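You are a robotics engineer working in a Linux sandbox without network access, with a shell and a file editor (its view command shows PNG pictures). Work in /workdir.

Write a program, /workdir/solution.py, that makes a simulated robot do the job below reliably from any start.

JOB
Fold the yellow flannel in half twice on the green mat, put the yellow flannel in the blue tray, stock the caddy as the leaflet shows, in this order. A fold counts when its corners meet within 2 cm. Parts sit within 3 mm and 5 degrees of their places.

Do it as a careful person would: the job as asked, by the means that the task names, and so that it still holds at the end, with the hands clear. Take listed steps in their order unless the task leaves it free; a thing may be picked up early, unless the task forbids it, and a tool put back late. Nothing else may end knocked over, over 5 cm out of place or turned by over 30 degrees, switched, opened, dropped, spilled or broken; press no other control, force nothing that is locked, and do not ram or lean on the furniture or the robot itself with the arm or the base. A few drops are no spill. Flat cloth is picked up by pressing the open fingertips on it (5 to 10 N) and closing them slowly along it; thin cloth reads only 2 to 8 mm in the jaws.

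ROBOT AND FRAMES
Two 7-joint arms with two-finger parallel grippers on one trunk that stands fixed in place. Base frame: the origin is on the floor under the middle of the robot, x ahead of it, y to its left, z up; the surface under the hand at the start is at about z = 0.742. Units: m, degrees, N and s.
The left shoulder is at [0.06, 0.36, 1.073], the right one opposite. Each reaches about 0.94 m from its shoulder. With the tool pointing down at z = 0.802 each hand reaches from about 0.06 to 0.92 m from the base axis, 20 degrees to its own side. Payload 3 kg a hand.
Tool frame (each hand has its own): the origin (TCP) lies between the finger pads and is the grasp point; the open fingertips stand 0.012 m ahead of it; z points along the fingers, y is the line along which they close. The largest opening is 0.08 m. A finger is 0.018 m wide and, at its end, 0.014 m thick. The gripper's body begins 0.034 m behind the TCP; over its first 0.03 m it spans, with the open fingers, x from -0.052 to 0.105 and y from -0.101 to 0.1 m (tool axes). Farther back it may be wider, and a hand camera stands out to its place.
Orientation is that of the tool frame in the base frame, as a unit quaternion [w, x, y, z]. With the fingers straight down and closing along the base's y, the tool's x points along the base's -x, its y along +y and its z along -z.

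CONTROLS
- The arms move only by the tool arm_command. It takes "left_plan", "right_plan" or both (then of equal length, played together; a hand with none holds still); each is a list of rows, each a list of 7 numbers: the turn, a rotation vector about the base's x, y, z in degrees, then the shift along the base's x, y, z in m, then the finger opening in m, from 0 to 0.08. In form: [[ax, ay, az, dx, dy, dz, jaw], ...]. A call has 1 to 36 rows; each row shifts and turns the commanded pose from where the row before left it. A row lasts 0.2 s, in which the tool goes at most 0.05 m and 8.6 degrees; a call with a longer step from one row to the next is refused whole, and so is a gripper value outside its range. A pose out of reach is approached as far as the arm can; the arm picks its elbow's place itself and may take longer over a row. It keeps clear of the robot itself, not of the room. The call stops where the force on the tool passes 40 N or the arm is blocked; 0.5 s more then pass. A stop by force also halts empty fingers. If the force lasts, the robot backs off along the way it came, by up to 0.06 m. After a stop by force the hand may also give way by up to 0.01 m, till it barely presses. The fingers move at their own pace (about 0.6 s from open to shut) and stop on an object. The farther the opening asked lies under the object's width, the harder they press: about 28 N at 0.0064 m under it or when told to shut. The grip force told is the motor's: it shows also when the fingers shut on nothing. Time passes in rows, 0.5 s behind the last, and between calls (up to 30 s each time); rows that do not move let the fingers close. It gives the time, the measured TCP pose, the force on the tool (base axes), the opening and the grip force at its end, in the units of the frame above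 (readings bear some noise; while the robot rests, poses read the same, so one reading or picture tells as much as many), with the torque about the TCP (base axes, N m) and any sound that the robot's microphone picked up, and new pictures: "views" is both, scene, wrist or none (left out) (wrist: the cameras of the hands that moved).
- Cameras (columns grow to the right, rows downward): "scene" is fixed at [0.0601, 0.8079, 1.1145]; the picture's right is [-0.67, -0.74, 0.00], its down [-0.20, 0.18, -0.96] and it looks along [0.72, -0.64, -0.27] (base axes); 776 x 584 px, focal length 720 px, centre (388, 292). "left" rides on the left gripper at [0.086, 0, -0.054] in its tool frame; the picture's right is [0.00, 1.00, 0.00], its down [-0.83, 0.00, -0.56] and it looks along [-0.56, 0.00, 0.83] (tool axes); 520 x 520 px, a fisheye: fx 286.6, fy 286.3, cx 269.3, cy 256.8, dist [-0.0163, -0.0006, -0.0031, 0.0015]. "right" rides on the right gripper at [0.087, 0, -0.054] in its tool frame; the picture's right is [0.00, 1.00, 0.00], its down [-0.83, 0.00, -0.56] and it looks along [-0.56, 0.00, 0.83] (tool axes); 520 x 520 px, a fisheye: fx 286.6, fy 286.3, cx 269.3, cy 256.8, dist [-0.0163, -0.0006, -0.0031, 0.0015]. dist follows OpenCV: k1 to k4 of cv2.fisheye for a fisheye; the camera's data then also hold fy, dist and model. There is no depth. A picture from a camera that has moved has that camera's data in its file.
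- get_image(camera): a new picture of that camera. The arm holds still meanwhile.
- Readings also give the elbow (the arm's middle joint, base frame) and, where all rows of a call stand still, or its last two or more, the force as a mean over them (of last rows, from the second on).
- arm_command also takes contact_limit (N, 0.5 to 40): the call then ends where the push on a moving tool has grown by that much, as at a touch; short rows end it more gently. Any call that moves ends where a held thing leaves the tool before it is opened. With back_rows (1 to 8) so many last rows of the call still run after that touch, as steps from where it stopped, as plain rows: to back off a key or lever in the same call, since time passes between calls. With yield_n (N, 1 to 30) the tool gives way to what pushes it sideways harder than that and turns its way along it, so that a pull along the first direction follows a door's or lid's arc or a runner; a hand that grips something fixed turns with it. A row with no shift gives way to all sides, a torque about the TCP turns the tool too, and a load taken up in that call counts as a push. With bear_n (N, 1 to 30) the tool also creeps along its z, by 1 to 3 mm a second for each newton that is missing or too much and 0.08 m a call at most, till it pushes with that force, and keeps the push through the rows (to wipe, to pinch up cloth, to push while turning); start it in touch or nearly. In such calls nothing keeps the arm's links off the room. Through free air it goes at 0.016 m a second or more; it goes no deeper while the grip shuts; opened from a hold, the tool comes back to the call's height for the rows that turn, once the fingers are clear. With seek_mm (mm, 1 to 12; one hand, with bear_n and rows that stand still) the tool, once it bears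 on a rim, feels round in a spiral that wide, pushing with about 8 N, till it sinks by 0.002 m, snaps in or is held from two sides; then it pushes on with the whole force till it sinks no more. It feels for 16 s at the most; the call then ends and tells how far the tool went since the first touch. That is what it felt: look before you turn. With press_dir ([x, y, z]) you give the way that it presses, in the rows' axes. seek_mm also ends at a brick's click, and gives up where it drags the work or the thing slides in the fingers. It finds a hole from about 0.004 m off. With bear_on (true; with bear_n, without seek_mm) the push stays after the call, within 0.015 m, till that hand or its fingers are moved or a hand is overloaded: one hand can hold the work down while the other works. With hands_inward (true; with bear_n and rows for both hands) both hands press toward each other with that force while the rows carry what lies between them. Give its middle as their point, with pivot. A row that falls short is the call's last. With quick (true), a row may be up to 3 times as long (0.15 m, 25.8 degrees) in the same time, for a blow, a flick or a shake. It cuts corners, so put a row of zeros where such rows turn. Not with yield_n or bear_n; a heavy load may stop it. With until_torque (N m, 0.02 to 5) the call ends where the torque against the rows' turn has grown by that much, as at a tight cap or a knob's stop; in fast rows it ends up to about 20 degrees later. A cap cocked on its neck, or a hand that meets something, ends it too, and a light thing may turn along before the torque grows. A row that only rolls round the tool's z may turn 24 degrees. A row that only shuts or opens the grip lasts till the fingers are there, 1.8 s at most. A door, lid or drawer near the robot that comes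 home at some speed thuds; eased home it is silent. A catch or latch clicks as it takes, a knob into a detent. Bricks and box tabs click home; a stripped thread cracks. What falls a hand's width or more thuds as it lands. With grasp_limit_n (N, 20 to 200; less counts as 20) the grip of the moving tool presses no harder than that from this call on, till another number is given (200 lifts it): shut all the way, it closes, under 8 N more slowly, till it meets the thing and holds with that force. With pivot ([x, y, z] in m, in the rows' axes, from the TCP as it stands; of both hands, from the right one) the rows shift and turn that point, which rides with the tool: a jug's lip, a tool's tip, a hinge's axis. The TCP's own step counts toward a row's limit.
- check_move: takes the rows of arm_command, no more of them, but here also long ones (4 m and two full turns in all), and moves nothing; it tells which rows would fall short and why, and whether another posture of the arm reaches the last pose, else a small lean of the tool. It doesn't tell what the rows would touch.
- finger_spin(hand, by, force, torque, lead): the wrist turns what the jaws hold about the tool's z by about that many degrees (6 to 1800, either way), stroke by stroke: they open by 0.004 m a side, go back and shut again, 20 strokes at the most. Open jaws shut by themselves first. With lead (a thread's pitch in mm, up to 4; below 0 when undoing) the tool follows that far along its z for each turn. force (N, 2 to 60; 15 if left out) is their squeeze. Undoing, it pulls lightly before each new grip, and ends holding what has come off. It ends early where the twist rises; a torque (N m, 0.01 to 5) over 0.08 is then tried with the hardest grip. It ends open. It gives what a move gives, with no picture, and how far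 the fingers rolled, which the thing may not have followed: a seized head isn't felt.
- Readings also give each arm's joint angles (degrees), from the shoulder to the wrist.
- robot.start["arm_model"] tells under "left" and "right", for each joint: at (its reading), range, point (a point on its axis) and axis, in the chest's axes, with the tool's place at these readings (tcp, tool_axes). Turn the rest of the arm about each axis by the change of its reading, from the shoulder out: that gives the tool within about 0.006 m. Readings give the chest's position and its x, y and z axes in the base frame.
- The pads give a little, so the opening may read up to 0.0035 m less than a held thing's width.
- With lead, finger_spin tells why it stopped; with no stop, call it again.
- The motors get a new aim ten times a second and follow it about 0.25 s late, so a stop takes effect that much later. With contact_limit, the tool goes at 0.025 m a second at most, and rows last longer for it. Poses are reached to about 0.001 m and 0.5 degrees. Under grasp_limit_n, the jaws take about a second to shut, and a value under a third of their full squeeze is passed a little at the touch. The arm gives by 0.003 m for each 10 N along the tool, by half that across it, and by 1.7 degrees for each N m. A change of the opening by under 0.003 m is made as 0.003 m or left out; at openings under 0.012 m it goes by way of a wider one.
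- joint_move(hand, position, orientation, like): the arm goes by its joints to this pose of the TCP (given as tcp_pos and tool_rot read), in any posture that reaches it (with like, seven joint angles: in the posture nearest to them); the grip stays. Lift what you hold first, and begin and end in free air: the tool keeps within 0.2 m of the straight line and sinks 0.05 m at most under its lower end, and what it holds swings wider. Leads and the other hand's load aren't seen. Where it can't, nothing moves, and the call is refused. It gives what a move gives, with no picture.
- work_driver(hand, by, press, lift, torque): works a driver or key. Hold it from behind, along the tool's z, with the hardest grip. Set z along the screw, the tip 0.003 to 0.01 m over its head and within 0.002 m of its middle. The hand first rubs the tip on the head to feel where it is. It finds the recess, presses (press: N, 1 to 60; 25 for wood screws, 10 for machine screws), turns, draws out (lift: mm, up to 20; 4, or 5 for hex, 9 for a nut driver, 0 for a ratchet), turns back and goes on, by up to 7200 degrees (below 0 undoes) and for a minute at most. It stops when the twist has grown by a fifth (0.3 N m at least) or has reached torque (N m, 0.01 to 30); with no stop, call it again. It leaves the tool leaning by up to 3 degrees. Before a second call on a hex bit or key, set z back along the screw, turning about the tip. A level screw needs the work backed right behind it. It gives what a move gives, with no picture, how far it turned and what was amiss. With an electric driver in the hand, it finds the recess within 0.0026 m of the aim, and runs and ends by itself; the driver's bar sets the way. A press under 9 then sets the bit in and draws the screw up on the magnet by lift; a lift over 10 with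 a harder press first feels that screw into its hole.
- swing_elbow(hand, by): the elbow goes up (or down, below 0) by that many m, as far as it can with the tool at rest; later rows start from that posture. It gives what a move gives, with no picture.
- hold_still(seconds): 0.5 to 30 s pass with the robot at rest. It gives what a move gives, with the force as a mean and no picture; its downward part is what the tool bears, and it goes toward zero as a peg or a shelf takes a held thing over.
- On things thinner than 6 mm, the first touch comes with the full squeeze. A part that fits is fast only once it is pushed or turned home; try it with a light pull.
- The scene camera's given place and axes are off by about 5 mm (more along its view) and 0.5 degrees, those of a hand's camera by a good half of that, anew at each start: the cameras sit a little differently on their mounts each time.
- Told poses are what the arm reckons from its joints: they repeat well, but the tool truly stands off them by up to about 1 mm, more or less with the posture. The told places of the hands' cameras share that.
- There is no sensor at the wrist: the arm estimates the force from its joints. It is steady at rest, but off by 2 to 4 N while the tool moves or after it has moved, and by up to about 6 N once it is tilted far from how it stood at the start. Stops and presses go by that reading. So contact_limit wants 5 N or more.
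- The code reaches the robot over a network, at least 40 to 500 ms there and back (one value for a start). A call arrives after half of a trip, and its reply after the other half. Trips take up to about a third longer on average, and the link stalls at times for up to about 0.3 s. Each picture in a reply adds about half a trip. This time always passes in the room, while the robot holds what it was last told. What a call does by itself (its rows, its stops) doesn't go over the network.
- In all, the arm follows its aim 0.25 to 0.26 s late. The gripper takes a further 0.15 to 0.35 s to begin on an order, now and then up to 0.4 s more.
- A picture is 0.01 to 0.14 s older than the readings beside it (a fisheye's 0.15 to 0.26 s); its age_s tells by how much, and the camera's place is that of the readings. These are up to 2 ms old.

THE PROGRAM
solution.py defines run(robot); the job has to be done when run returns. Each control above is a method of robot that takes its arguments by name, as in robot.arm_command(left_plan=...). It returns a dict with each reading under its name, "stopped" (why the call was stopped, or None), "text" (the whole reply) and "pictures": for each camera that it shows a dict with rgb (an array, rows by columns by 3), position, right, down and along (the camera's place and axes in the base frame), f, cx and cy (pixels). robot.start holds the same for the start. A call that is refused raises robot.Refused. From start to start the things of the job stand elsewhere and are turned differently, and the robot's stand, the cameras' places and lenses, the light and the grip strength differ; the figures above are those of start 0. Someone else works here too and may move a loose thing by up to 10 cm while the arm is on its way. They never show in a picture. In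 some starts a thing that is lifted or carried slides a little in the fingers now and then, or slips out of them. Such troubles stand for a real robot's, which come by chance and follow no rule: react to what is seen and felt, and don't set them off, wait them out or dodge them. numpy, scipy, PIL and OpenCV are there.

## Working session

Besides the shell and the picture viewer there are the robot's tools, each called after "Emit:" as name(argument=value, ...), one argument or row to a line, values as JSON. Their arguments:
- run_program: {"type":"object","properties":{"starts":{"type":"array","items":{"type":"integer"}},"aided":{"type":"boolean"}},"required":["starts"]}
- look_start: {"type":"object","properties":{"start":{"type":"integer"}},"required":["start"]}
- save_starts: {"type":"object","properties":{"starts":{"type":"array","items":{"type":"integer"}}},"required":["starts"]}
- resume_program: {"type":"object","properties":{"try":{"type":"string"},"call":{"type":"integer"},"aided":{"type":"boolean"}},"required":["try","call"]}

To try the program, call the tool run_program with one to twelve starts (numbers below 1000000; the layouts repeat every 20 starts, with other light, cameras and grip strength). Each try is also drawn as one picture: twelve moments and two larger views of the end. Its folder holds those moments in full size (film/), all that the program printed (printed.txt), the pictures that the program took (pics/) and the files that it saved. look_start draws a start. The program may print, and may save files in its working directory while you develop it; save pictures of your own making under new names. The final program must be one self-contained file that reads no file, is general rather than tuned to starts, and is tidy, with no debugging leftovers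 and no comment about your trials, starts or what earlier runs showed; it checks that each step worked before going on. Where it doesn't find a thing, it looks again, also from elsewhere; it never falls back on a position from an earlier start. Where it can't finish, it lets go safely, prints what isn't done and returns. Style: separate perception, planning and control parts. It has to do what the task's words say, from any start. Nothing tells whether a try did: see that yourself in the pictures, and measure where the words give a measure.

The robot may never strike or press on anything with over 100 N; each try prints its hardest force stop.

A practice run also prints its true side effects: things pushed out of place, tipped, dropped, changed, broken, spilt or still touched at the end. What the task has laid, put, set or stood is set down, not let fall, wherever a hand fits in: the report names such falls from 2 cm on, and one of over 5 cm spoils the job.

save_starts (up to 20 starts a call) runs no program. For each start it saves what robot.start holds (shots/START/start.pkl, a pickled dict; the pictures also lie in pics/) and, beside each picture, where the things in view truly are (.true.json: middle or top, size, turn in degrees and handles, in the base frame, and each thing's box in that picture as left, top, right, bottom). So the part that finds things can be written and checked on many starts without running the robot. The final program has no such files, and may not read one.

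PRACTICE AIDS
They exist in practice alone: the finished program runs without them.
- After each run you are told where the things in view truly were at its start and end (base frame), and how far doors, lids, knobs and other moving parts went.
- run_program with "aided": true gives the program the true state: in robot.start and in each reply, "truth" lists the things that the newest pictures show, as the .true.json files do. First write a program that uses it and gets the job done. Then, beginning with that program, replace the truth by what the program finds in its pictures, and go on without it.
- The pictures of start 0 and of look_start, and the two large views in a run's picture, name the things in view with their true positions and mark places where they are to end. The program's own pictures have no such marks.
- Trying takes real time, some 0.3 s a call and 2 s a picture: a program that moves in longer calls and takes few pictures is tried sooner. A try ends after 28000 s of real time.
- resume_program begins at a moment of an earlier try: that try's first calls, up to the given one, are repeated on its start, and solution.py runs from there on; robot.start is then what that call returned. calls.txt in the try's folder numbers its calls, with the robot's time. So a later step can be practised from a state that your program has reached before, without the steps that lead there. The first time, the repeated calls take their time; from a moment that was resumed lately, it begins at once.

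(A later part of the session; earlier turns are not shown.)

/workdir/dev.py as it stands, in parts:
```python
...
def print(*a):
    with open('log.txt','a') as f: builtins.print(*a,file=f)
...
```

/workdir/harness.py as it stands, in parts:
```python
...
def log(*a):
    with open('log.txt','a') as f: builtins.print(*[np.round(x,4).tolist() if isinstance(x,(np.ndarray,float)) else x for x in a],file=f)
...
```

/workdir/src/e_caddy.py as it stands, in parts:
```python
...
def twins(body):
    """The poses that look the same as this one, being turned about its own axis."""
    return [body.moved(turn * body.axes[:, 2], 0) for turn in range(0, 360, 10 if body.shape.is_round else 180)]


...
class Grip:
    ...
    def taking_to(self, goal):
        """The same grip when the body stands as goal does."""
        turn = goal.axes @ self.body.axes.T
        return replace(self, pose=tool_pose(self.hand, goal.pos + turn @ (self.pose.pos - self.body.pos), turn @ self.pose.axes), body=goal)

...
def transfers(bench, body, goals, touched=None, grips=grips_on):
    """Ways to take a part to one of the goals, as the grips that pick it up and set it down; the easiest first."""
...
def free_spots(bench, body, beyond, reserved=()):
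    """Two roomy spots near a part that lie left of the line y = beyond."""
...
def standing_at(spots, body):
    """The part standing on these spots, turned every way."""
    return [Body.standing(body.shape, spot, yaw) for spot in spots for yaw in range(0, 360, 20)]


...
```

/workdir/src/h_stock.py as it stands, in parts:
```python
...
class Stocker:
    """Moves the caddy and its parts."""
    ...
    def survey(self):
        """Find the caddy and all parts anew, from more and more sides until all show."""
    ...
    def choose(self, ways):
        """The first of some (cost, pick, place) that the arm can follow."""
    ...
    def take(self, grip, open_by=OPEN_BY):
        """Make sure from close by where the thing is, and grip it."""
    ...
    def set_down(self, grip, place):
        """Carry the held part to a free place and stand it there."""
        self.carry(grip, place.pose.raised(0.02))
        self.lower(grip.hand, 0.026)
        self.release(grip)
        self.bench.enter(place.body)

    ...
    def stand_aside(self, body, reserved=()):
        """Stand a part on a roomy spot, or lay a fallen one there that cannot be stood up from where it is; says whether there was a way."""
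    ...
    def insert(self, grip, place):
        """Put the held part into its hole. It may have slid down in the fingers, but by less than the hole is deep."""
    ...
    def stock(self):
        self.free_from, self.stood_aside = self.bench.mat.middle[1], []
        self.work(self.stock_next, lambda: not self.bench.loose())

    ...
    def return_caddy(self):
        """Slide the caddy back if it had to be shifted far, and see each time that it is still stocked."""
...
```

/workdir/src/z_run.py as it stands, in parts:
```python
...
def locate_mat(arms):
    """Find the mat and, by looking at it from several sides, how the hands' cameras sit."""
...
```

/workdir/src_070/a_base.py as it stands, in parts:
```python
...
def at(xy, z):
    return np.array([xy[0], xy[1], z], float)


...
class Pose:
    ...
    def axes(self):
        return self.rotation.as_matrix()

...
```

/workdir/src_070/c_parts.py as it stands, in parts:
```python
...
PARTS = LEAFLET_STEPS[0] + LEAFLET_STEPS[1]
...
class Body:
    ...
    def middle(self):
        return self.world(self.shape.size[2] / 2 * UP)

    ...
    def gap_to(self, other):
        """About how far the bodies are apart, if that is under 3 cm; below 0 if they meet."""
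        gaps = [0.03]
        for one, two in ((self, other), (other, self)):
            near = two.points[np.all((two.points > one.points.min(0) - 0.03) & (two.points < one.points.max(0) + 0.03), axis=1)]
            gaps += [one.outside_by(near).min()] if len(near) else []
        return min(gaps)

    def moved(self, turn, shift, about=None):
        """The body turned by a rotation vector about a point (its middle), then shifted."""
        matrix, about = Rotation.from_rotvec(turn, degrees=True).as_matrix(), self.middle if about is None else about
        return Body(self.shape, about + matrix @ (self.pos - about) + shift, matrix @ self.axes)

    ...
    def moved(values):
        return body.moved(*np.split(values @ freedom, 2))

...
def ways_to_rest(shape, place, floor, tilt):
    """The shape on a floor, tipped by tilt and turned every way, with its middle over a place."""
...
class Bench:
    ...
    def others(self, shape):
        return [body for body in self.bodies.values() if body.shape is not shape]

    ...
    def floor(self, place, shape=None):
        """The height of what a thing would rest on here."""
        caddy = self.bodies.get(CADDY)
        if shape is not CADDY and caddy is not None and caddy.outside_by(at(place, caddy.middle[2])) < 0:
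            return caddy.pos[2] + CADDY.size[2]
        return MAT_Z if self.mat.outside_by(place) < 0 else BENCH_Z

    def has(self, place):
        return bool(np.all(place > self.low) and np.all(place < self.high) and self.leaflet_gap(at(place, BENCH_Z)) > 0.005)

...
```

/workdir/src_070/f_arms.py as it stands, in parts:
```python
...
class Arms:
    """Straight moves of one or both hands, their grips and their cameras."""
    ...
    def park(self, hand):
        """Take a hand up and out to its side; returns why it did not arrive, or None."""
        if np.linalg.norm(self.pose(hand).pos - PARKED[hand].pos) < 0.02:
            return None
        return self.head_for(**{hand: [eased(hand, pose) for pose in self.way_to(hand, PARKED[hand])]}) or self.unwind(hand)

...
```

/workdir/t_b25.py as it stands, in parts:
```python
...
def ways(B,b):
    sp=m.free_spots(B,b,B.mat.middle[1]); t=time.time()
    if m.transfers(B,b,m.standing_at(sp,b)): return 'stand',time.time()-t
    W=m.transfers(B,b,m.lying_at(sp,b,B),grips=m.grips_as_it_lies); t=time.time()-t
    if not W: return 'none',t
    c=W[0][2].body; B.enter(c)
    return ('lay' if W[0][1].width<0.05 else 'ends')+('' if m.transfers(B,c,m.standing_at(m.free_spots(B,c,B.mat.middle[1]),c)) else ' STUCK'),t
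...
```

```bash
cd /workdir; cat >> harness.py <<'E'


def fallen():
    """The caddy alone, after one part has been laid down beside it where it cannot be stood up directly."""
    def f(m,p):
        import os
        start=int(os.getcwd().split('start')[-1]) if 'start' in os.getcwd() else -1
        A=m.Arms(p); S=m.Stocker(A,m.locate_mat(A)); B=S.bench; S.free_from=B.mat.middle[1]; S.survey()
        r=np.random.default_rng(start); part=m.PARTS[start%6]; body=B.bodies[part]; c=B.bodies[m.CADDY]
        if not m.transfers(B,body,m.standing_at(m.free_spots(B,body,S.free_from),body)): log('STAGE cannot take'); return
        S.stand_aside(body); body=B.bodies[part]
        spot=m.free_spots(B,body,S.free_from)[0]; ways=[]
        for rest in m.ways_to_rest(part,spot[:2],spot[2],90):
            for _,a,b in m.transfers(B,rest,m.twins(body))[:1]:
                turn=body.axes.T@b.body.axes
                ways.append((_,b,a))
        way=S.choose(sorted(ways,key=lambda w:w[0])); g=S.take(way[0]); S.set_down(g,g.taking_to(way[1].body)); S.survey()
        body=B.bodies[part]; log('STAGE laid',part.name,body.middle,body.tilt); way=None
        for _ in range(400):
            q=c.pos[:2]+r.uniform(-0.17,0.17,2); t=body.moved([0,0,r.uniform(0,360)],m.at(q-body.middle[:2],B.floor(q,m.CADDY)-B.floor(body.middle[:2],m.CADDY)))
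            if not (0.003<t.gap_to(c)<0.02 and B.has(q) and all(t.gap_to(o)>0.003 for o in B.others(part))): continue
            W=m.transfers(B,body,[t],grips=m.grips_as_it_lies)
            if W and not m.transfers(B,t,m.standing_at(m.free_spots(B,t,S.free_from),t)):
                way=S.choose(W)
                if way: break
        g=S.take(way[0]); S.set_down(g,g.taking_to(way[1].body)); log('STAGE beside',way[1].body.middle,way[0].width)
        S=m.Stocker(A,B.mat)
        try: S.stock(); S.return_caddy(); print('stocked')
        finally:
            for h in m.HANDS: A.park(h)
    return f
E
cp solution.py v/solution_070.py
cat > solution.py <<'E'
import sys; sys.path.insert(0,'/workdir'); import harness
def run(robot): harness.run(robot,harness.fallen())
E
```

```text
(no output)
```

Emit:
run_program(
  starts=[120,121,122,123,126,128],
  aided=true,
)

```text
start 120: the program ran to its end; ended at 502 s after 321 calls; force stops 0; side effects: none; picture: runs/071_start120/film.png
truly, at the start (base frame, m): yellow flannel middle [0.716, -0.055, 0.763], its own corners [[0.7, 0.059, 0.743], [0.766, -0.032, 0.745], [0.677, -0.169, 0.743], [0.727, -0.04, 0.784]], 20% lying open; green mat top [0.758, -0.02, 0.742], turned -90.0 degrees; tray top [0.728, -0.36, 0.744], turned -90.0 degrees; polishing caddy middle [0.847, 0.21, 0.758], turned 90.0 degrees; polish bottle middle [0.674, 0.305, 0.783], turned -44.0 degrees; large felt bob middle [0.567, 0.485, 0.771], turned -173.0 degrees; small felt bob middle [0.702, 0.447, 0.773], turned -116.0 degrees; compound bar middle [0.615, 0.239, 0.767], turned 113.0 degrees; compound bar middle [0.631, 0.386, 0.767], turned 55.0 degrees; compound bar middle [0.752, 0.365, 0.767], turned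 10.0 degrees
truly, at the end (base frame, m): yellow flannel middle [0.699, -0.078, 0.759], its own corners [[0.7, 0.027, 0.743], [0.757, -0.067, 0.765], [0.677, -0.169, 0.743], [0.697, -0.069, 0.787]], 20% lying open; green mat top [0.758, -0.02, 0.742], turned -90.0 degrees; tray top [0.728, -0.36, 0.744], turned -90.0 degrees; polishing caddy middle [0.802, 0.219, 0.758], turned 91.0 degrees; polish bottle middle [0.78, 0.15, 0.798], turned -73.0 degrees; large felt bob middle [0.779, 0.219, 0.785], turned 138.0 degrees; small felt bob middle [0.779, 0.289, 0.785], turned -69.0 degrees; compound bar middle [0.838, 0.219, 0.781], turned 91.0 degrees; compound bar middle [0.837, 0.285, 0.78], turned 90.0 degrees; compound bar middle [0.838, 0.153, 0.782], turned 91.0 degrees; blue tray middle [0.728, -0.36, 0.755], turned -90.0 degrees
stocked

start 121: the program ran to its end; ended at 409 s after 220 calls; force stops 0; side effects: none; picture: runs/071_start121/film.png
truly, at the start (base frame, m): yellow flannel middle [0.737, -0.068, 0.761], its own corners [[0.763, 0.04, 0.743], [0.795, -0.071, 0.743], [0.637, -0.129, 0.745], [0.743, -0.106, 0.778]], 22% lying open; green mat top [0.758, -0.07, 0.742], turned -90.0 degrees; tray top [0.728, -0.41, 0.744], turned -90.0 degrees; polishing caddy middle [0.856, 0.32, 0.756], turned -123.0 degrees; polish bottle middle [0.58, 0.295, 0.783], turned -93.0 degrees; large felt bob middle [0.609, 0.374, 0.771], turned 51.0 degrees; small felt bob middle [0.713, 0.341, 0.773], turned -143.0 degrees; compound bar middle [0.681, 0.427, 0.767], turned -44.0 degrees; compound bar middle [0.585, 0.437, 0.767], turned -4.0 degrees; compound bar middle [0.612, 0.193, 0.767], turned -172.0 degrees; blue tray middle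 [0.728, -0.41, 0.755], turned -90.0 degrees
truly, at the end (base frame, m): yellow flannel middle [0.737, -0.068, 0.761], its own corners [[0.763, 0.04, 0.743], [0.795, -0.071, 0.743], [0.637, -0.129, 0.745], [0.743, -0.106, 0.778]], 22% lying open; green mat top [0.758, -0.07, 0.742], turned -90.0 degrees; tray top [0.728, -0.41, 0.744], turned -90.0 degrees; polishing caddy middle [0.855, 0.32, 0.756], turned -123.0 degrees; polish bottle middle [0.911, 0.367, 0.795], turned -86.0 degrees; large felt bob middle [0.874, 0.309, 0.783], turned 56.0 degrees; small felt bob middle [0.836, 0.249, 0.785], turned -137.0 degrees; compound bar middle [0.825, 0.34, 0.779], turned -123.0 degrees; compound bar middle [0.789, 0.284, 0.779], turned -123.0 degrees; compound bar middle [0.861, 0.395, 0.779], turned -123.0 degrees; blue tray middle [0.728, -0.41, 0.755], turned -90.0 degrees
stocked

start 122: the program ran to its end; ended at 97 s after 46 calls; force stops 0; side effects: pk polish is still touched; picture: runs/071_start122/film.png
truly, at the start (base frame, m): yellow flannel middle [0.753, -0.175, 0.76], its own corners [[0.768, -0.07, 0.743], [0.799, -0.175, 0.743], [0.661, -0.215, 0.743], [0.739, -0.171, 0.786]], 22% lying open; green mat top [0.758, -0.12, 0.742], turned -90.0 degrees; tray top [0.728, -0.46, 0.744], turned -90.0 degrees; polishing caddy middle [0.839, 0.196, 0.756], turned 87.0 degrees; polish bottle middle [0.731, 0.328, 0.783], turned -99.0 degrees; large felt bob middle [0.713, 0.167, 0.771], turned 60.0 degrees; small felt bob middle [0.732, 0.258, 0.773], turned -14.0 degrees; compound bar middle [0.579, 0.157, 0.767], turned 73.0 degrees; compound bar middle [0.674, 0.448, 0.767], turned 170.0 degrees; compound bar middle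 [0.624, 0.242, 0.767], turned 163.0 degrees; blue tray middle [0.728, -0.46, 0.755], turned -90.0 degrees
truly, at the end (base frame, m): yellow flannel middle [0.753, -0.175, 0.76], its own corners [[0.768, -0.07, 0.743], [0.799, -0.175, 0.743], [0.661, -0.215, 0.743], [0.739, -0.171, 0.786]], 22% lying open; green mat top [0.758, -0.12, 0.742], turned -90.0 degrees; tray top [0.728, -0.46, 0.744], turned -90.0 degrees; polishing caddy middle [0.839, 0.196, 0.756], turned 87.0 degrees; polish bottle middle [0.694, 0.36, 0.806], turned 168.0 degrees; large felt bob middle [0.713, 0.167, 0.771], turned 60.0 degrees; small felt bob middle [0.732, 0.258, 0.773], turned -14.0 degrees; compound bar middle [0.579, 0.157, 0.767], turned 73.0 degrees; compound bar middle [0.674, 0.448, 0.767], turned 170.0 degrees; compound bar middle [0.624, 0.242, 0.767], turned 163.0 degrees; blue tray middle [0.728, -0.46, 0.755], turned -90.0 degrees
EXC Trouble('the left hand fell short of [0.638 0.346 0.784]') at call 46

start 123: the program ran to its end; ended at 129 s after 63 calls; force stops 0; side effects: none; picture: runs/071_start123/film.png
truly, at the start (base frame, m): yellow flannel middle [0.774, -0.187, 0.764], its own corners [[0.724, -0.105, 0.743], [0.807, -0.16, 0.743], [0.736, -0.298, 0.748], [0.801, -0.217, 0.789]], 19% lying open; green mat top [0.758, -0.22, 0.742], turned -90.0 degrees; tray top [0.728, -0.56, 0.744], turned -90.0 degrees; polishing caddy middle [0.876, 0.14, 0.756], turned 16.0 degrees; polish bottle middle [0.796, -0.055, 0.785], turned 86.0 degrees; large felt bob middle [0.587, 0.169, 0.771], turned -169.0 degrees; small felt bob middle [0.643, 0.046, 0.773], turned 98.0 degrees; compound bar middle [0.702, 0.322, 0.767], turned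 159.0 degrees; compound bar middle [0.59, 0.096, 0.767], turned -178.0 degrees; compound bar middle [0.705, 0.156, 0.767], turned 56.0 degrees
truly, at the end (base frame, m): yellow flannel middle [0.774, -0.187, 0.764], its own corners [[0.724, -0.105, 0.743], [0.807, -0.16, 0.743], [0.736, -0.298, 0.748], [0.801, -0.217, 0.788]], 19% lying open; green mat top [0.758, -0.22, 0.742], turned -90.0 degrees; tray top [0.728, -0.56, 0.744], turned -90.0 degrees; polishing caddy middle [0.877, 0.14, 0.756], turned 16.0 degrees; polish bottle middle [0.796, -0.055, 0.785], turned 86.0 degrees; large felt bob middle [0.587, 0.169, 0.771], turned -169.0 degrees; small felt bob middle [0.643, 0.046, 0.773], turned 98.0 degrees; compound bar middle [0.702, 0.322, 0.767], turned 159.0 degrees; compound bar middle [0.754, 0.113, 0.751], turned 15.0 degrees; compound bar middle [0.705, 0.156, 0.767], turned 56.0 degrees; leaflet middle [1.107, 0.179, 0.873], turned -90.0 degrees; blue tray middle [0.728, -0.56, 0.755], turned -90.0 degrees
EXC Trouble('stopped in row 17 (left hand): the held thing left the tool; the commanded pose is now the measured one') at call 63

start 126: the program ran to its end; ended at 73 s after 33 calls; force stops 0; side effects: none; picture: runs/071_start126/film.png
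truly, at the start (base frame, m): yellow flannel middle [0.763, 0.037, 0.759], its own corners [[0.737, 0.154, 0.743], [0.808, 0.076, 0.743], [0.722, -0.068, 0.743], [0.803, 0.034, 0.751]], 21% lying open; green mat top [0.758, 0.08, 0.742], turned -90.0 degrees; tray top [0.728, -0.26, 0.744], turned -90.0 degrees; polishing caddy middle [0.864, 0.468, 0.756], turned -61.0 degrees; polish bottle middle [0.674, 0.347, 0.783], turned -98.0 degrees; large felt bob middle [0.665, 0.49, 0.771], turned 175.0 degrees; small felt bob middle [0.654, 0.575, 0.773], turned -39.0 degrees; compound bar middle [0.667, 0.41, 0.767], turned 46.0 degrees; compound bar middle [0.576, 0.382, 0.767], turned -2.0 degrees; compound bar middle [0.594, 0.453, 0.767], turned -92.0 degrees; blue tray middle [0.728, -0.26, 0.755], turned -90.0 degrees
truly, at the end (base frame, m): yellow flannel middle [0.763, 0.037, 0.759], its own corners [[0.737, 0.154, 0.743], [0.808, 0.076, 0.743], [0.722, -0.068, 0.743], [0.803, 0.034, 0.751]], 21% lying open; green mat top [0.758, 0.08, 0.742], turned -90.0 degrees; tray top [0.728, -0.26, 0.744], turned -90.0 degrees; polishing caddy middle [0.864, 0.468, 0.756], turned -61.0 degrees; polish bottle middle [0.674, 0.347, 0.783], turned -98.0 degrees; large felt bob middle [0.665, 0.49, 0.771], turned 175.0 degrees; small felt bob middle [0.689, 0.611, 0.773], turned -53.0 degrees; compound bar middle [0.667, 0.41, 0.767], turned 46.0 degrees; compound bar middle [0.576, 0.382, 0.767], turned -2.0 degrees; compound bar middle [0.594, 0.453, 0.767], turned -92.0 degrees; blue tray middle [0.728, -0.26, 0.755], turned -90.0 degrees; leaflet middle [1.102, 0.418, 0.873], turned -91.0 degrees
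EXC Trouble('stopped in row 6 (left hand): the held thing left the tool; the commanded pose is now the measured one') at call 33

start 128: the program ran to its end; ended at 510 s after 285 calls; force stops 0; side effects: none; picture: runs/071_start128/film.png
truly, at the start (base frame, m): yellow flannel middle [0.698, -0.112, 0.764], its own corners [[0.664, 0.002, 0.743], [0.737, -0.081, 0.743], [0.678, -0.24, 0.743], [0.741, -0.109, 0.76]], 19% lying open; green mat top [0.758, -0.07, 0.742], turned -90.0 degrees; tray top [0.728, -0.41, 0.744], turned -90.0 degrees; polishing caddy middle [0.823, 0.24, 0.757], turned -69.0 degrees; polish bottle middle [0.662, 0.379, 0.783], turned 35.0 degrees; large felt bob middle [0.571, 0.222, 0.771], turned -71.0 degrees; small felt bob middle [0.582, 0.37, 0.773], turned -115.0 degrees; compound bar middle [0.9, 0.422, 0.767], turned -39.0 degrees; compound bar middle [0.689, 0.268, 0.767], turned -12.0 degrees; compound bar middle [0.66, 0.199, 0.767], turned -171.0 degrees; blue tray middle [0.728, -0.41, 0.755], turned -90.0 degrees
truly, at the end (base frame, m): yellow flannel middle [0.696, -0.116, 0.762], its own corners [[0.658, 0.004, 0.743], [0.737, -0.081, 0.743], [0.678, -0.24, 0.743], [0.74, -0.108, 0.759]], 20% lying open; green mat top [0.758, -0.07, 0.742], turned -90.0 degrees; tray top [0.728, -0.41, 0.744], turned -90.0 degrees; polishing caddy middle [0.823, 0.24, 0.757], turned -69.0 degrees; polish bottle middle [0.818, 0.314, 0.795], turned 71.0 degrees; large felt bob middle [0.843, 0.248, 0.784], turned -71.0 degrees; small felt bob middle [0.869, 0.183, 0.787], turned -124.0 degrees; compound bar middle [0.789, 0.228, 0.781], turned -70.0 degrees; compound bar middle [0.812, 0.166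, 0.781], turned -69.0 degrees; compound bar middle [0.767, 0.289, 0.78], turned -69.0 degrees; blue tray middle [0.728, -0.41, 0.755], turned -90.0 degrees
stocked
```

```bash
cd /workdir; for s in 120 121 128; do echo == $s; grep -E "STAGE|mishap|chose" runs/071_start$s/log.txt | cut -c1-170; done; echo; tail -32 runs/071_start122/log.txt | cut -c1-260 | head -24
```

```text
== 120
chose 0.009 left 10.0 [0.0, 0.0] 10.0 [0.0, 0.0]
STAGE aside grey bob True
chose 2.0297 left 90.0 [0.0, -65.0] 28.8069 [21.9062, 12.0465]
STAGE laid grey bob [0.7049, 0.4896, 0.7549] 90.0
chose 0.5055 left -60.0079 [0.0, 0.0] 5.6422 [0.0, 0.0]
STAGE beside [0.7607, 0.1018, 0.7569] 0.066
STAGE shift [-0.0442, 0.0085, 0.0] 0.0 1
chose 0.0814 left 6.1022 [0.0, 0.0] -33.8978 [0.0, 0.0]
STAGE aside grey bob True
chose 0.5985 left 0.4933 [5.3989, -0.6902] 0.4933 [5.3989, -0.6902]
chose 1.8617 right 58.7624 [12.9647, 21.3756] 130.0 [41.7812, -49.7929]
STAGE aside grey bob True
chose 0.8516 right 22.6234 [9.2305, 3.8467] 50.0 [6.4279, 7.6604]
STAGE aside white bar True
chose 0.0147 left -10.0 [0.0, 0.0] -10.0 [0.0, 0.0]
STAGE aside bottle True
mishap the bottle is not where it was
chose 0.0509 left -30.0 [0.0, 0.0] -18.9994 [0.4183, -0.6307]
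STAGE sank grey bob 0.0182 0.0365
STAGE sank grey bob 0.0012 0.0365
chose 0.0977 left 10.0 [0.0, 0.0] -39.3908 [0.4009, -0.9534]
STAGE sank orange bob 0.0005 0.0365
chose 0.0763 left -10.0 [0.0, 0.0] -39.359 [0.2217, -0.8154]
STAGE sank bottle 0.0003 0.0365
chose 0.2442 left -33.4336 [0.0, 0.0] 0.7744 [0.0835, -0.6028]
STAGE sank red bar 0.0001 0.0365
chose 0.8096 left 48.0319 [3.3436, 3.7176] 0.6696 [5.3432, -0.7092]
STAGE sank white bar 0.0008 0.0365
chose 1.0161 left -80.2828 [1.6879, -9.8565] 0.8968 [10.1254, -0.3426]
STAGE sank blue bar 0.0006 0.0605
== 121
chose 0.1582 left -60.0 [0.0, 0.0] -20.0 [0.0, 0.0]
STAGE aside orange bob True
chose 1.88 left -110.0 [22.2313, 61.08] -18.2671 [23.7401, -7.8362]
STAGE laid orange bob [0.7101, 0.0981, 0.7639] 90.0
chose 0.4652 left -18.1389 [0.0, 0.0] -177.1802 [-0.0, -0.0]
STAGE beside [0.796, 0.4261, 0.7619] 0.0439
chose 0.4625 left -177.6493 [0.0, 0.0] -17.6493 [0.0, -0.0]
STAGE aside orange bob True
chose 1.9529 left -17.1659 [23.8864, -7.3785] -130.0 [41.7812, 49.7929]
STAGE aside orange bob True
chose 0.2009 left -10.0 [4.924, -0.8682] -3.4532 [5.0919, -0.3678]
STAGE sank grey bob 0.0 0.0365
chose 0.7013 left -20.0 [14.0954, -5.1303] 26.5865 [13.2333, 6.8139]
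mishap the orange bob is not where it was
chose 1.3161 left -20.0 [28.1908, -10.2606] -43.3978 [21.8512, -20.6684]
STAGE sank orange bob 0.0004 0.0365
chose 1.049 left -10.0 [29.5442, -5.2094] -3.3083 [29.901, -1.6091]
STAGE sank bottle 0.0003 0.0365
chose 0.2626 left 85.6427 [0.0, 0.0] -32.8303 [-0.0188, 0.1311]
STAGE sank red bar -0.0002 0.0365
chose 0.6186 left 46.3641 [0.0, 0.0] -33.0571 [0.1304, -0.0155]
STAGE sank white bar 0.0002 0.0365
chose 1.0519 left -83.1571 [1.1915, -9.9288] -33.0667 [8.5011, -5.5866]
STAGE sank blue bar 0.0006 0.0365
== 128
chose 0.0183 left 0.0 [0.0, 0.0] 0.0 [0.0, 0.0]
STAGE aside bottle True
chose 1.698 left -60.0 [-32.5, 56.2917] -0.0223 [25.0, -0.0097]
STAGE laid bottle [0.6986, 0.4172, 0.7578] 90.0
chose 0.3356 left -0.0948 [0.0, 0.0] -151.1073 [-0.0, -0.0]
STAGE beside [0.7526, 0.0903, 0.7598] 0.036
chose 0.2373 left 30.2854 [0.0, 0.0] -69.7146 [-0.0, 0.0]
STAGE aside bottle True
chose 0.1117 left -70.0203 [0.0, 0.0] -30.0203 [-0.0, -0.0]
STAGE aside bottle True
mishap the bottle is not where it was
chose 0.013 left -29.473 [0.0, 0.0] -29.473 [-0.0, -0.0]
STAGE aside bottle True
chose 0.0124 left -29.3117 [0.0, 0.0] -29.3117 [-0.0, -0.0]
STAGE aside bottle True
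chose 2.1479 left -209.6335 [-21.7302, 12.3612] 50.0 [-41.7812, -49.7929]
STAGE aside bottle True
chose 1.4276 left -39.6671 [26.9418, -22.3414] -0.0 [35.0, -0.0]
STAGE aside white bar True
chose 0.6811 left -0.0 [20.0, 0.0] -9.3536 [19.8826, -3.7038]
STAGE sank grey bob 0.0004 0.0365
chose 0.2183 left -20.0 [4.6985, -1.7101] -19.4746 [4.9061, -2.2509]
STAGE sank orange bob 0.0004 0.0365
chose 0.0505 left -30.0 [0.0, 0.0] -19.4941 [-0.0393, -0.5699]
STAGE sank bottle 0.0004 0.0365
chose 0.2925 left -12.2934 [0.0, 0.0] -69.49 [-0.1725, -0.5184]
STAGE sank red bar 0.0005 0.0365
chose 0.6237 left -0.284 [0.0, 0.0] -69.5374 [0.1765, -0.4354]
STAGE sank white bar 0.0007 0.0365
chose 0.779 left -82.112 [0.0, 0.0] 20.4642 [0.073, -0.3556]
STAGE sank blue bar 0.0003 0.0365

[38] stand_aside>look t= r=2 {'camera': 'left'}  [[0.768, -0.07, 0.743], [0.799, -0.175, 0.743], [0.661, -0.215, 0.743], [0.739, -0.171, 0.786]] 0.22
refit bottle 0.7902 [0.7303, 0.3617, 0.7402] 0.0 0.0
[39] choose>possible t= r=8  
chose 2.525 left -0.0 [40.0, -0.0] -191.2713 [49.0356, -9.7728]
[40] travel>move>head_for t=85.6 r=5   l:[0.7242, 0.3607, 0.86] F[-1.8, 1.7, 0.5] T[-0.16, -0.23, -0.17] w0.0502 g0.1 r0.0
[41] take>look>wait t=86.8 r=1 {'seconds': 0.5} 
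[42] take>look t= r=2 {'camera': 'left'}  [[0.768, -0.07, 0.743], [0.799, -0.175, 0.743], [0.661, -0.215, 0.743], [0.739, -0.171, 0.786]] 0.22
refit bottle 0.6972 [0.7323, 0.3617, 0.7402] 90.0 0.0
check caddy 0.7993
check grey bob 0.757
check bottle 0.6901
[43] take>move>head_for t=88.9 r=2   l:[0.7263, 0.3621, 0.8447] F[-0.3, 1.1, 0.3] T[0.0, -0.13, -0.22] w0.0502 g0.0 r0.11
[44] take>lower t=91.8 r=4 {'contact_limit': 7}  l:[0.7264, 0.3617, 0.8008] F[-1.9, 1.1, 2.0] T[-0.05, -0.26, -0.07] w0.0502 g0.1 r0.11
[45] take>grip t=93.7 r=2   l:[0.7263, 0.3617, 0.8006] F[-2.0, 1.5, 1.9] T[-0.06, -0.27, -0.09] w0.035 g33.2 r0.11
[46] carry>move>head_for t=97.3 r=7   l:[0.6828, 0.3554, 0.8181] F[-1.9, 0.9, -0.2] T[-0.04, -0.26, -0.09] w0.035 g33.1 r39.81
Traceback (most recent call last):
  File "/workdir/harness.py", line 55, in run
    try: (f or (lambda m,p:m.run(p)))(m,p)
         ~~~~~~~~~~~~~~~~~~~~~~~~~~~~^^^^^
  File "/workdir/harness.py", line 151, in f
    way=S.choose(sorted(ways,key=lambda w:w[0])); g=S.take(way[0]); S.set_down(g,g.taking_to(way[1].body)); S.survey()
                                                                    ~~~~~~~~~~^^^^^^^^^^^^^^^^^^^^^^^^^^^^
  File "sol.py", line 2105, in set_down
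    self.carry(grip, place.pose.raised(0.02))
```

```bash
cd /workdir; grep -nE "STAGE|mishap|chose|^check (row|Row|[A-Z])|^check .*short|refit bottle|search bottle" runs/071_start128/log.txt | cut -c1-220 | head -70
```

```text
34:search bottle 0.8403 [0.6606, 0.3798, 0.7766] 0.0 0.0
40:chose 0.0183 left 0.0 [0.0, 0.0] 0.0 [0.0, 0.0]
41:STAGE aside bottle True
45:refit bottle 0.7552 [0.6597, 0.3804, 0.7404] 0.0 0.0
61:refit bottle 0.7902 [0.7001, 0.4206, 0.7403] 0.0 0.0
63:chose 1.698 left -60.0 [-32.5, 56.2917] -0.0223 [25.0, -0.0097]
67:refit bottle 0.7407 [0.7017, 0.4193, 0.7404] -150.0 0.0
91:search bottle 0.9479 [0.6986, 0.4172, 0.7578] -90.0948 90.0
96:STAGE laid bottle [0.6986, 0.4172, 0.7578] 90.0
98:chose 0.3356 left -0.0948 [0.0, 0.0] -151.1073 [-0.0, -0.0]
102:refit bottle 0.6853 [0.735, 0.4171, 0.7578] -90.4513 90.0
114:STAGE beside [0.7526, 0.0903, 0.7598] 0.036
129:search bottle 0.8258 [0.7498, 0.0895, 0.7599] 120.2854 90.0
135:chose 0.2373 left 30.2854 [0.0, 0.0] -69.7146 [-0.0, 0.0]
136:STAGE aside bottle True
140:refit bottle 0.6352 [0.7184, 0.0729, 0.7597] 118.9597 90.0
153:refit bottle 0.7044 [0.7062, 0.0844, 0.7598] 19.9797 90.0
155:check right hand would fall short: row 4, 5, 6, 7, 8, 9, 10, 11, 12 (row 4: the arm would meet the other arm; short by 0.061 m and 10.0 degrees; another pos
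157:check right hand would fall short: row 4, 5, 6, 7, 8, 9, 10, 11, 12 (row 4: the arm would meet the other arm; short by 0.08 m and 18.0 degrees; another post
159:check right hand would fall short: row 4, 5, 6, 7, 8, 9, 10, 11, 12 (row 4: the arm would meet the other arm; short by 0.058 m and 10.0 degrees; another pos
161:check right hand would fall short: row 4, 5, 6, 7, 8, 9, 10, 11, 12 (row 4: the arm would meet the other arm; short by 0.075 m and 17.0 degrees; another pos
163:chose 0.1117 left -70.0203 [0.0, 0.0] -30.0203 [-0.0, -0.0]
164:STAGE aside bottle True
168:refit bottle 0.6792 [0.7066, 0.0844, 0.7597] 19.8192 90.0
180:refit bottle 0.1824 [0.6372, 0.0208, 0.7599] 58.0425 90.0
181:mishap the bottle is not where it was
196:search bottle 0.7373 [0.677, 0.0169, 0.7598] 60.527 90.0
202:check right hand would fall short: row 9, 10, 11, 12 (row 9: the arm would meet the other arm; short by 0.003 m and 4.0 degrees; another posture of the arm 
204:chose 0.013 left -29.473 [0.0, 0.0] -29.473 [-0.0, -0.0]
205:STAGE aside bottle True
209:refit bottle 0.7044 [0.6467, 0.0353, 0.7597] 60.354 90.0
221:refit bottle 0.7044 [0.5983, -0.0113, 0.76] 60.6883 90.0
223:check right hand would fall short: row 4, 5, 6, 7, 8, 9, 10, 11, 12 (row 4: the arm would meet the other arm; short by 0.15 m and 19.0 degrees; another post
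225:check right hand would fall short: row 4, 5, 6, 7, 8, 9, 10, 11, 12 (row 4: the arm would meet the other arm; short by 0.094 m and 34.0 degrees; another pos
227:check right hand would fall short: row 4, 5, 6, 7, 8, 9, 10, 11, 12 (row 4: the arm would meet the other arm; short by 0.148 m and 20.0 degrees; another pos
229:check right hand would fall short: row 4, 5, 6, 7, 8, 9, 10, 11, 12 (row 4: the arm would meet the other arm; short by 0.093 m and 35.0 degrees; another pos
231:chose 0.0124 left -29.3117 [0.0, 0.0] -29.3117 [-0.0, -0.0]
232:STAGE aside bottle True
236:refit bottle 0.6981 [0.5982, -0.0111, 0.7602] 60.7742 90.0
247:refit bottle 0.6667 [0.597, 0.0599, 0.7598] 60.3665 90.0
249:check right hand would fall short: row 4, 5, 6, 7, 8, 9, 10, 11, 12 (row 4: the arm would meet the other arm; short by 0.088 m and 28.0 degrees; no clear po
251:chose 2.1479 left -209.6335 [-21.7302, 12.3612] 50.0 [-41.7812, -49.7929]
252:STAGE aside bottle True
256:refit bottle 0.7448 [0.5967, 0.0593, 0.7599] 60.2798 90.0
271:refit bottle 0.8867 [0.6263, 0.0375, 0.7422] -40.0 0.0
273:chose 1.4276 left -39.6671 [26.9418, -22.3414] -0.0 [35.0, -0.0]
274:STAGE aside white bar True
292:chose 0.6811 left -0.0 [20.0, 0.0] -9.3536 [19.8826, -3.7038]
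317:STAGE sank grey bob 0.0004 0.0365
325:chose 0.2183 left -20.0 [4.6985, -1.7101] -19.4746 [4.9061, -2.2509]
361:STAGE sank orange bob 0.0004 0.0365
369:chose 0.0505 left -30.0 [0.0, 0.0] -19.4941 [-0.0393, -0.5699]
373:refit bottle 0.6966 [0.6257, 0.0378, 0.7423] -40.0 0.0
392:STAGE sank bottle 0.0004 0.0365
400:chose 0.2925 left -12.2934 [0.0, 0.0] -69.49 [-0.1725, -0.5184]
425:STAGE sank red bar 0.0005 0.0365
433:chose 0.6237 left -0.284 [0.0, 0.0] -69.5374 [0.1765, -0.4354]
456:STAGE sank white bar 0.0007 0.0365
464:chose 0.779 left -82.112 [0.0, 0.0] 20.4642 [0.073, -0.3556]
481:STAGE sank blue bar 0.0003 0.0365
```

```bash
cd /workdir; for f in runs/0{5,6,7}*/log.txt; do a=$(grep -c "check right hand would.*meet the other arm" $f); b=$(grep -c "^chose [0-9.]* right" $f); c=$(grep -c "^chose [0-9.]* left" $f); [ "$a$b" != "00" ] && echo "$f rejected=$a right=$b left=$c"; done | tail -50; cat runs/0{5,6,7}*/log.txt | grep -c "^chose [0-9.]* left"
```

```text
runs/057_start10/log.txt rejected=3 right=0 left=0
runs/057_start14/log.txt rejected=1 right=0 left=0
runs/057_start15/log.txt rejected=3 right=0 left=0
runs/057_start18/log.txt rejected=2 right=0 left=0
runs/060_start103/log.txt rejected=0 right=1 left=12
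runs/060_start104/log.txt rejected=0 right=1 left=7
runs/062_start141/log.txt rejected=1 right=0 left=7
runs/062_start143/log.txt rejected=2 right=0 left=11
runs/062_start144/log.txt rejected=2 right=0 left=7
runs/062_start150/log.txt rejected=2 right=0 left=9
runs/062_start158/log.txt rejected=1 right=0 left=8
runs/062_start159/log.txt rejected=4 right=0 left=7
runs/063_start1/log.txt rejected=5 right=0 left=0
runs/063_start17/log.txt rejected=9 right=0 left=0
runs/063_start3/log.txt rejected=2 right=0 left=0
runs/063_start7/log.txt rejected=9 right=0 left=0
runs/064_start161/log.txt rejected=1 right=0 left=0
runs/064_start163/log.txt rejected=1 right=0 left=1
runs/064_start172/log.txt rejected=1 right=0 left=1
runs/064_start178/log.txt rejected=4 right=0 left=1
runs/067_start180/log.txt rejected=2 right=0 left=0
runs/067_start187/log.txt rejected=2 right=0 left=0
runs/067_start193/log.txt rejected=1 right=0 left=1
runs/071_start120/log.txt rejected=0 right=2 left=12
runs/071_start128/log.txt rejected=10 right=0 left=15
416
```

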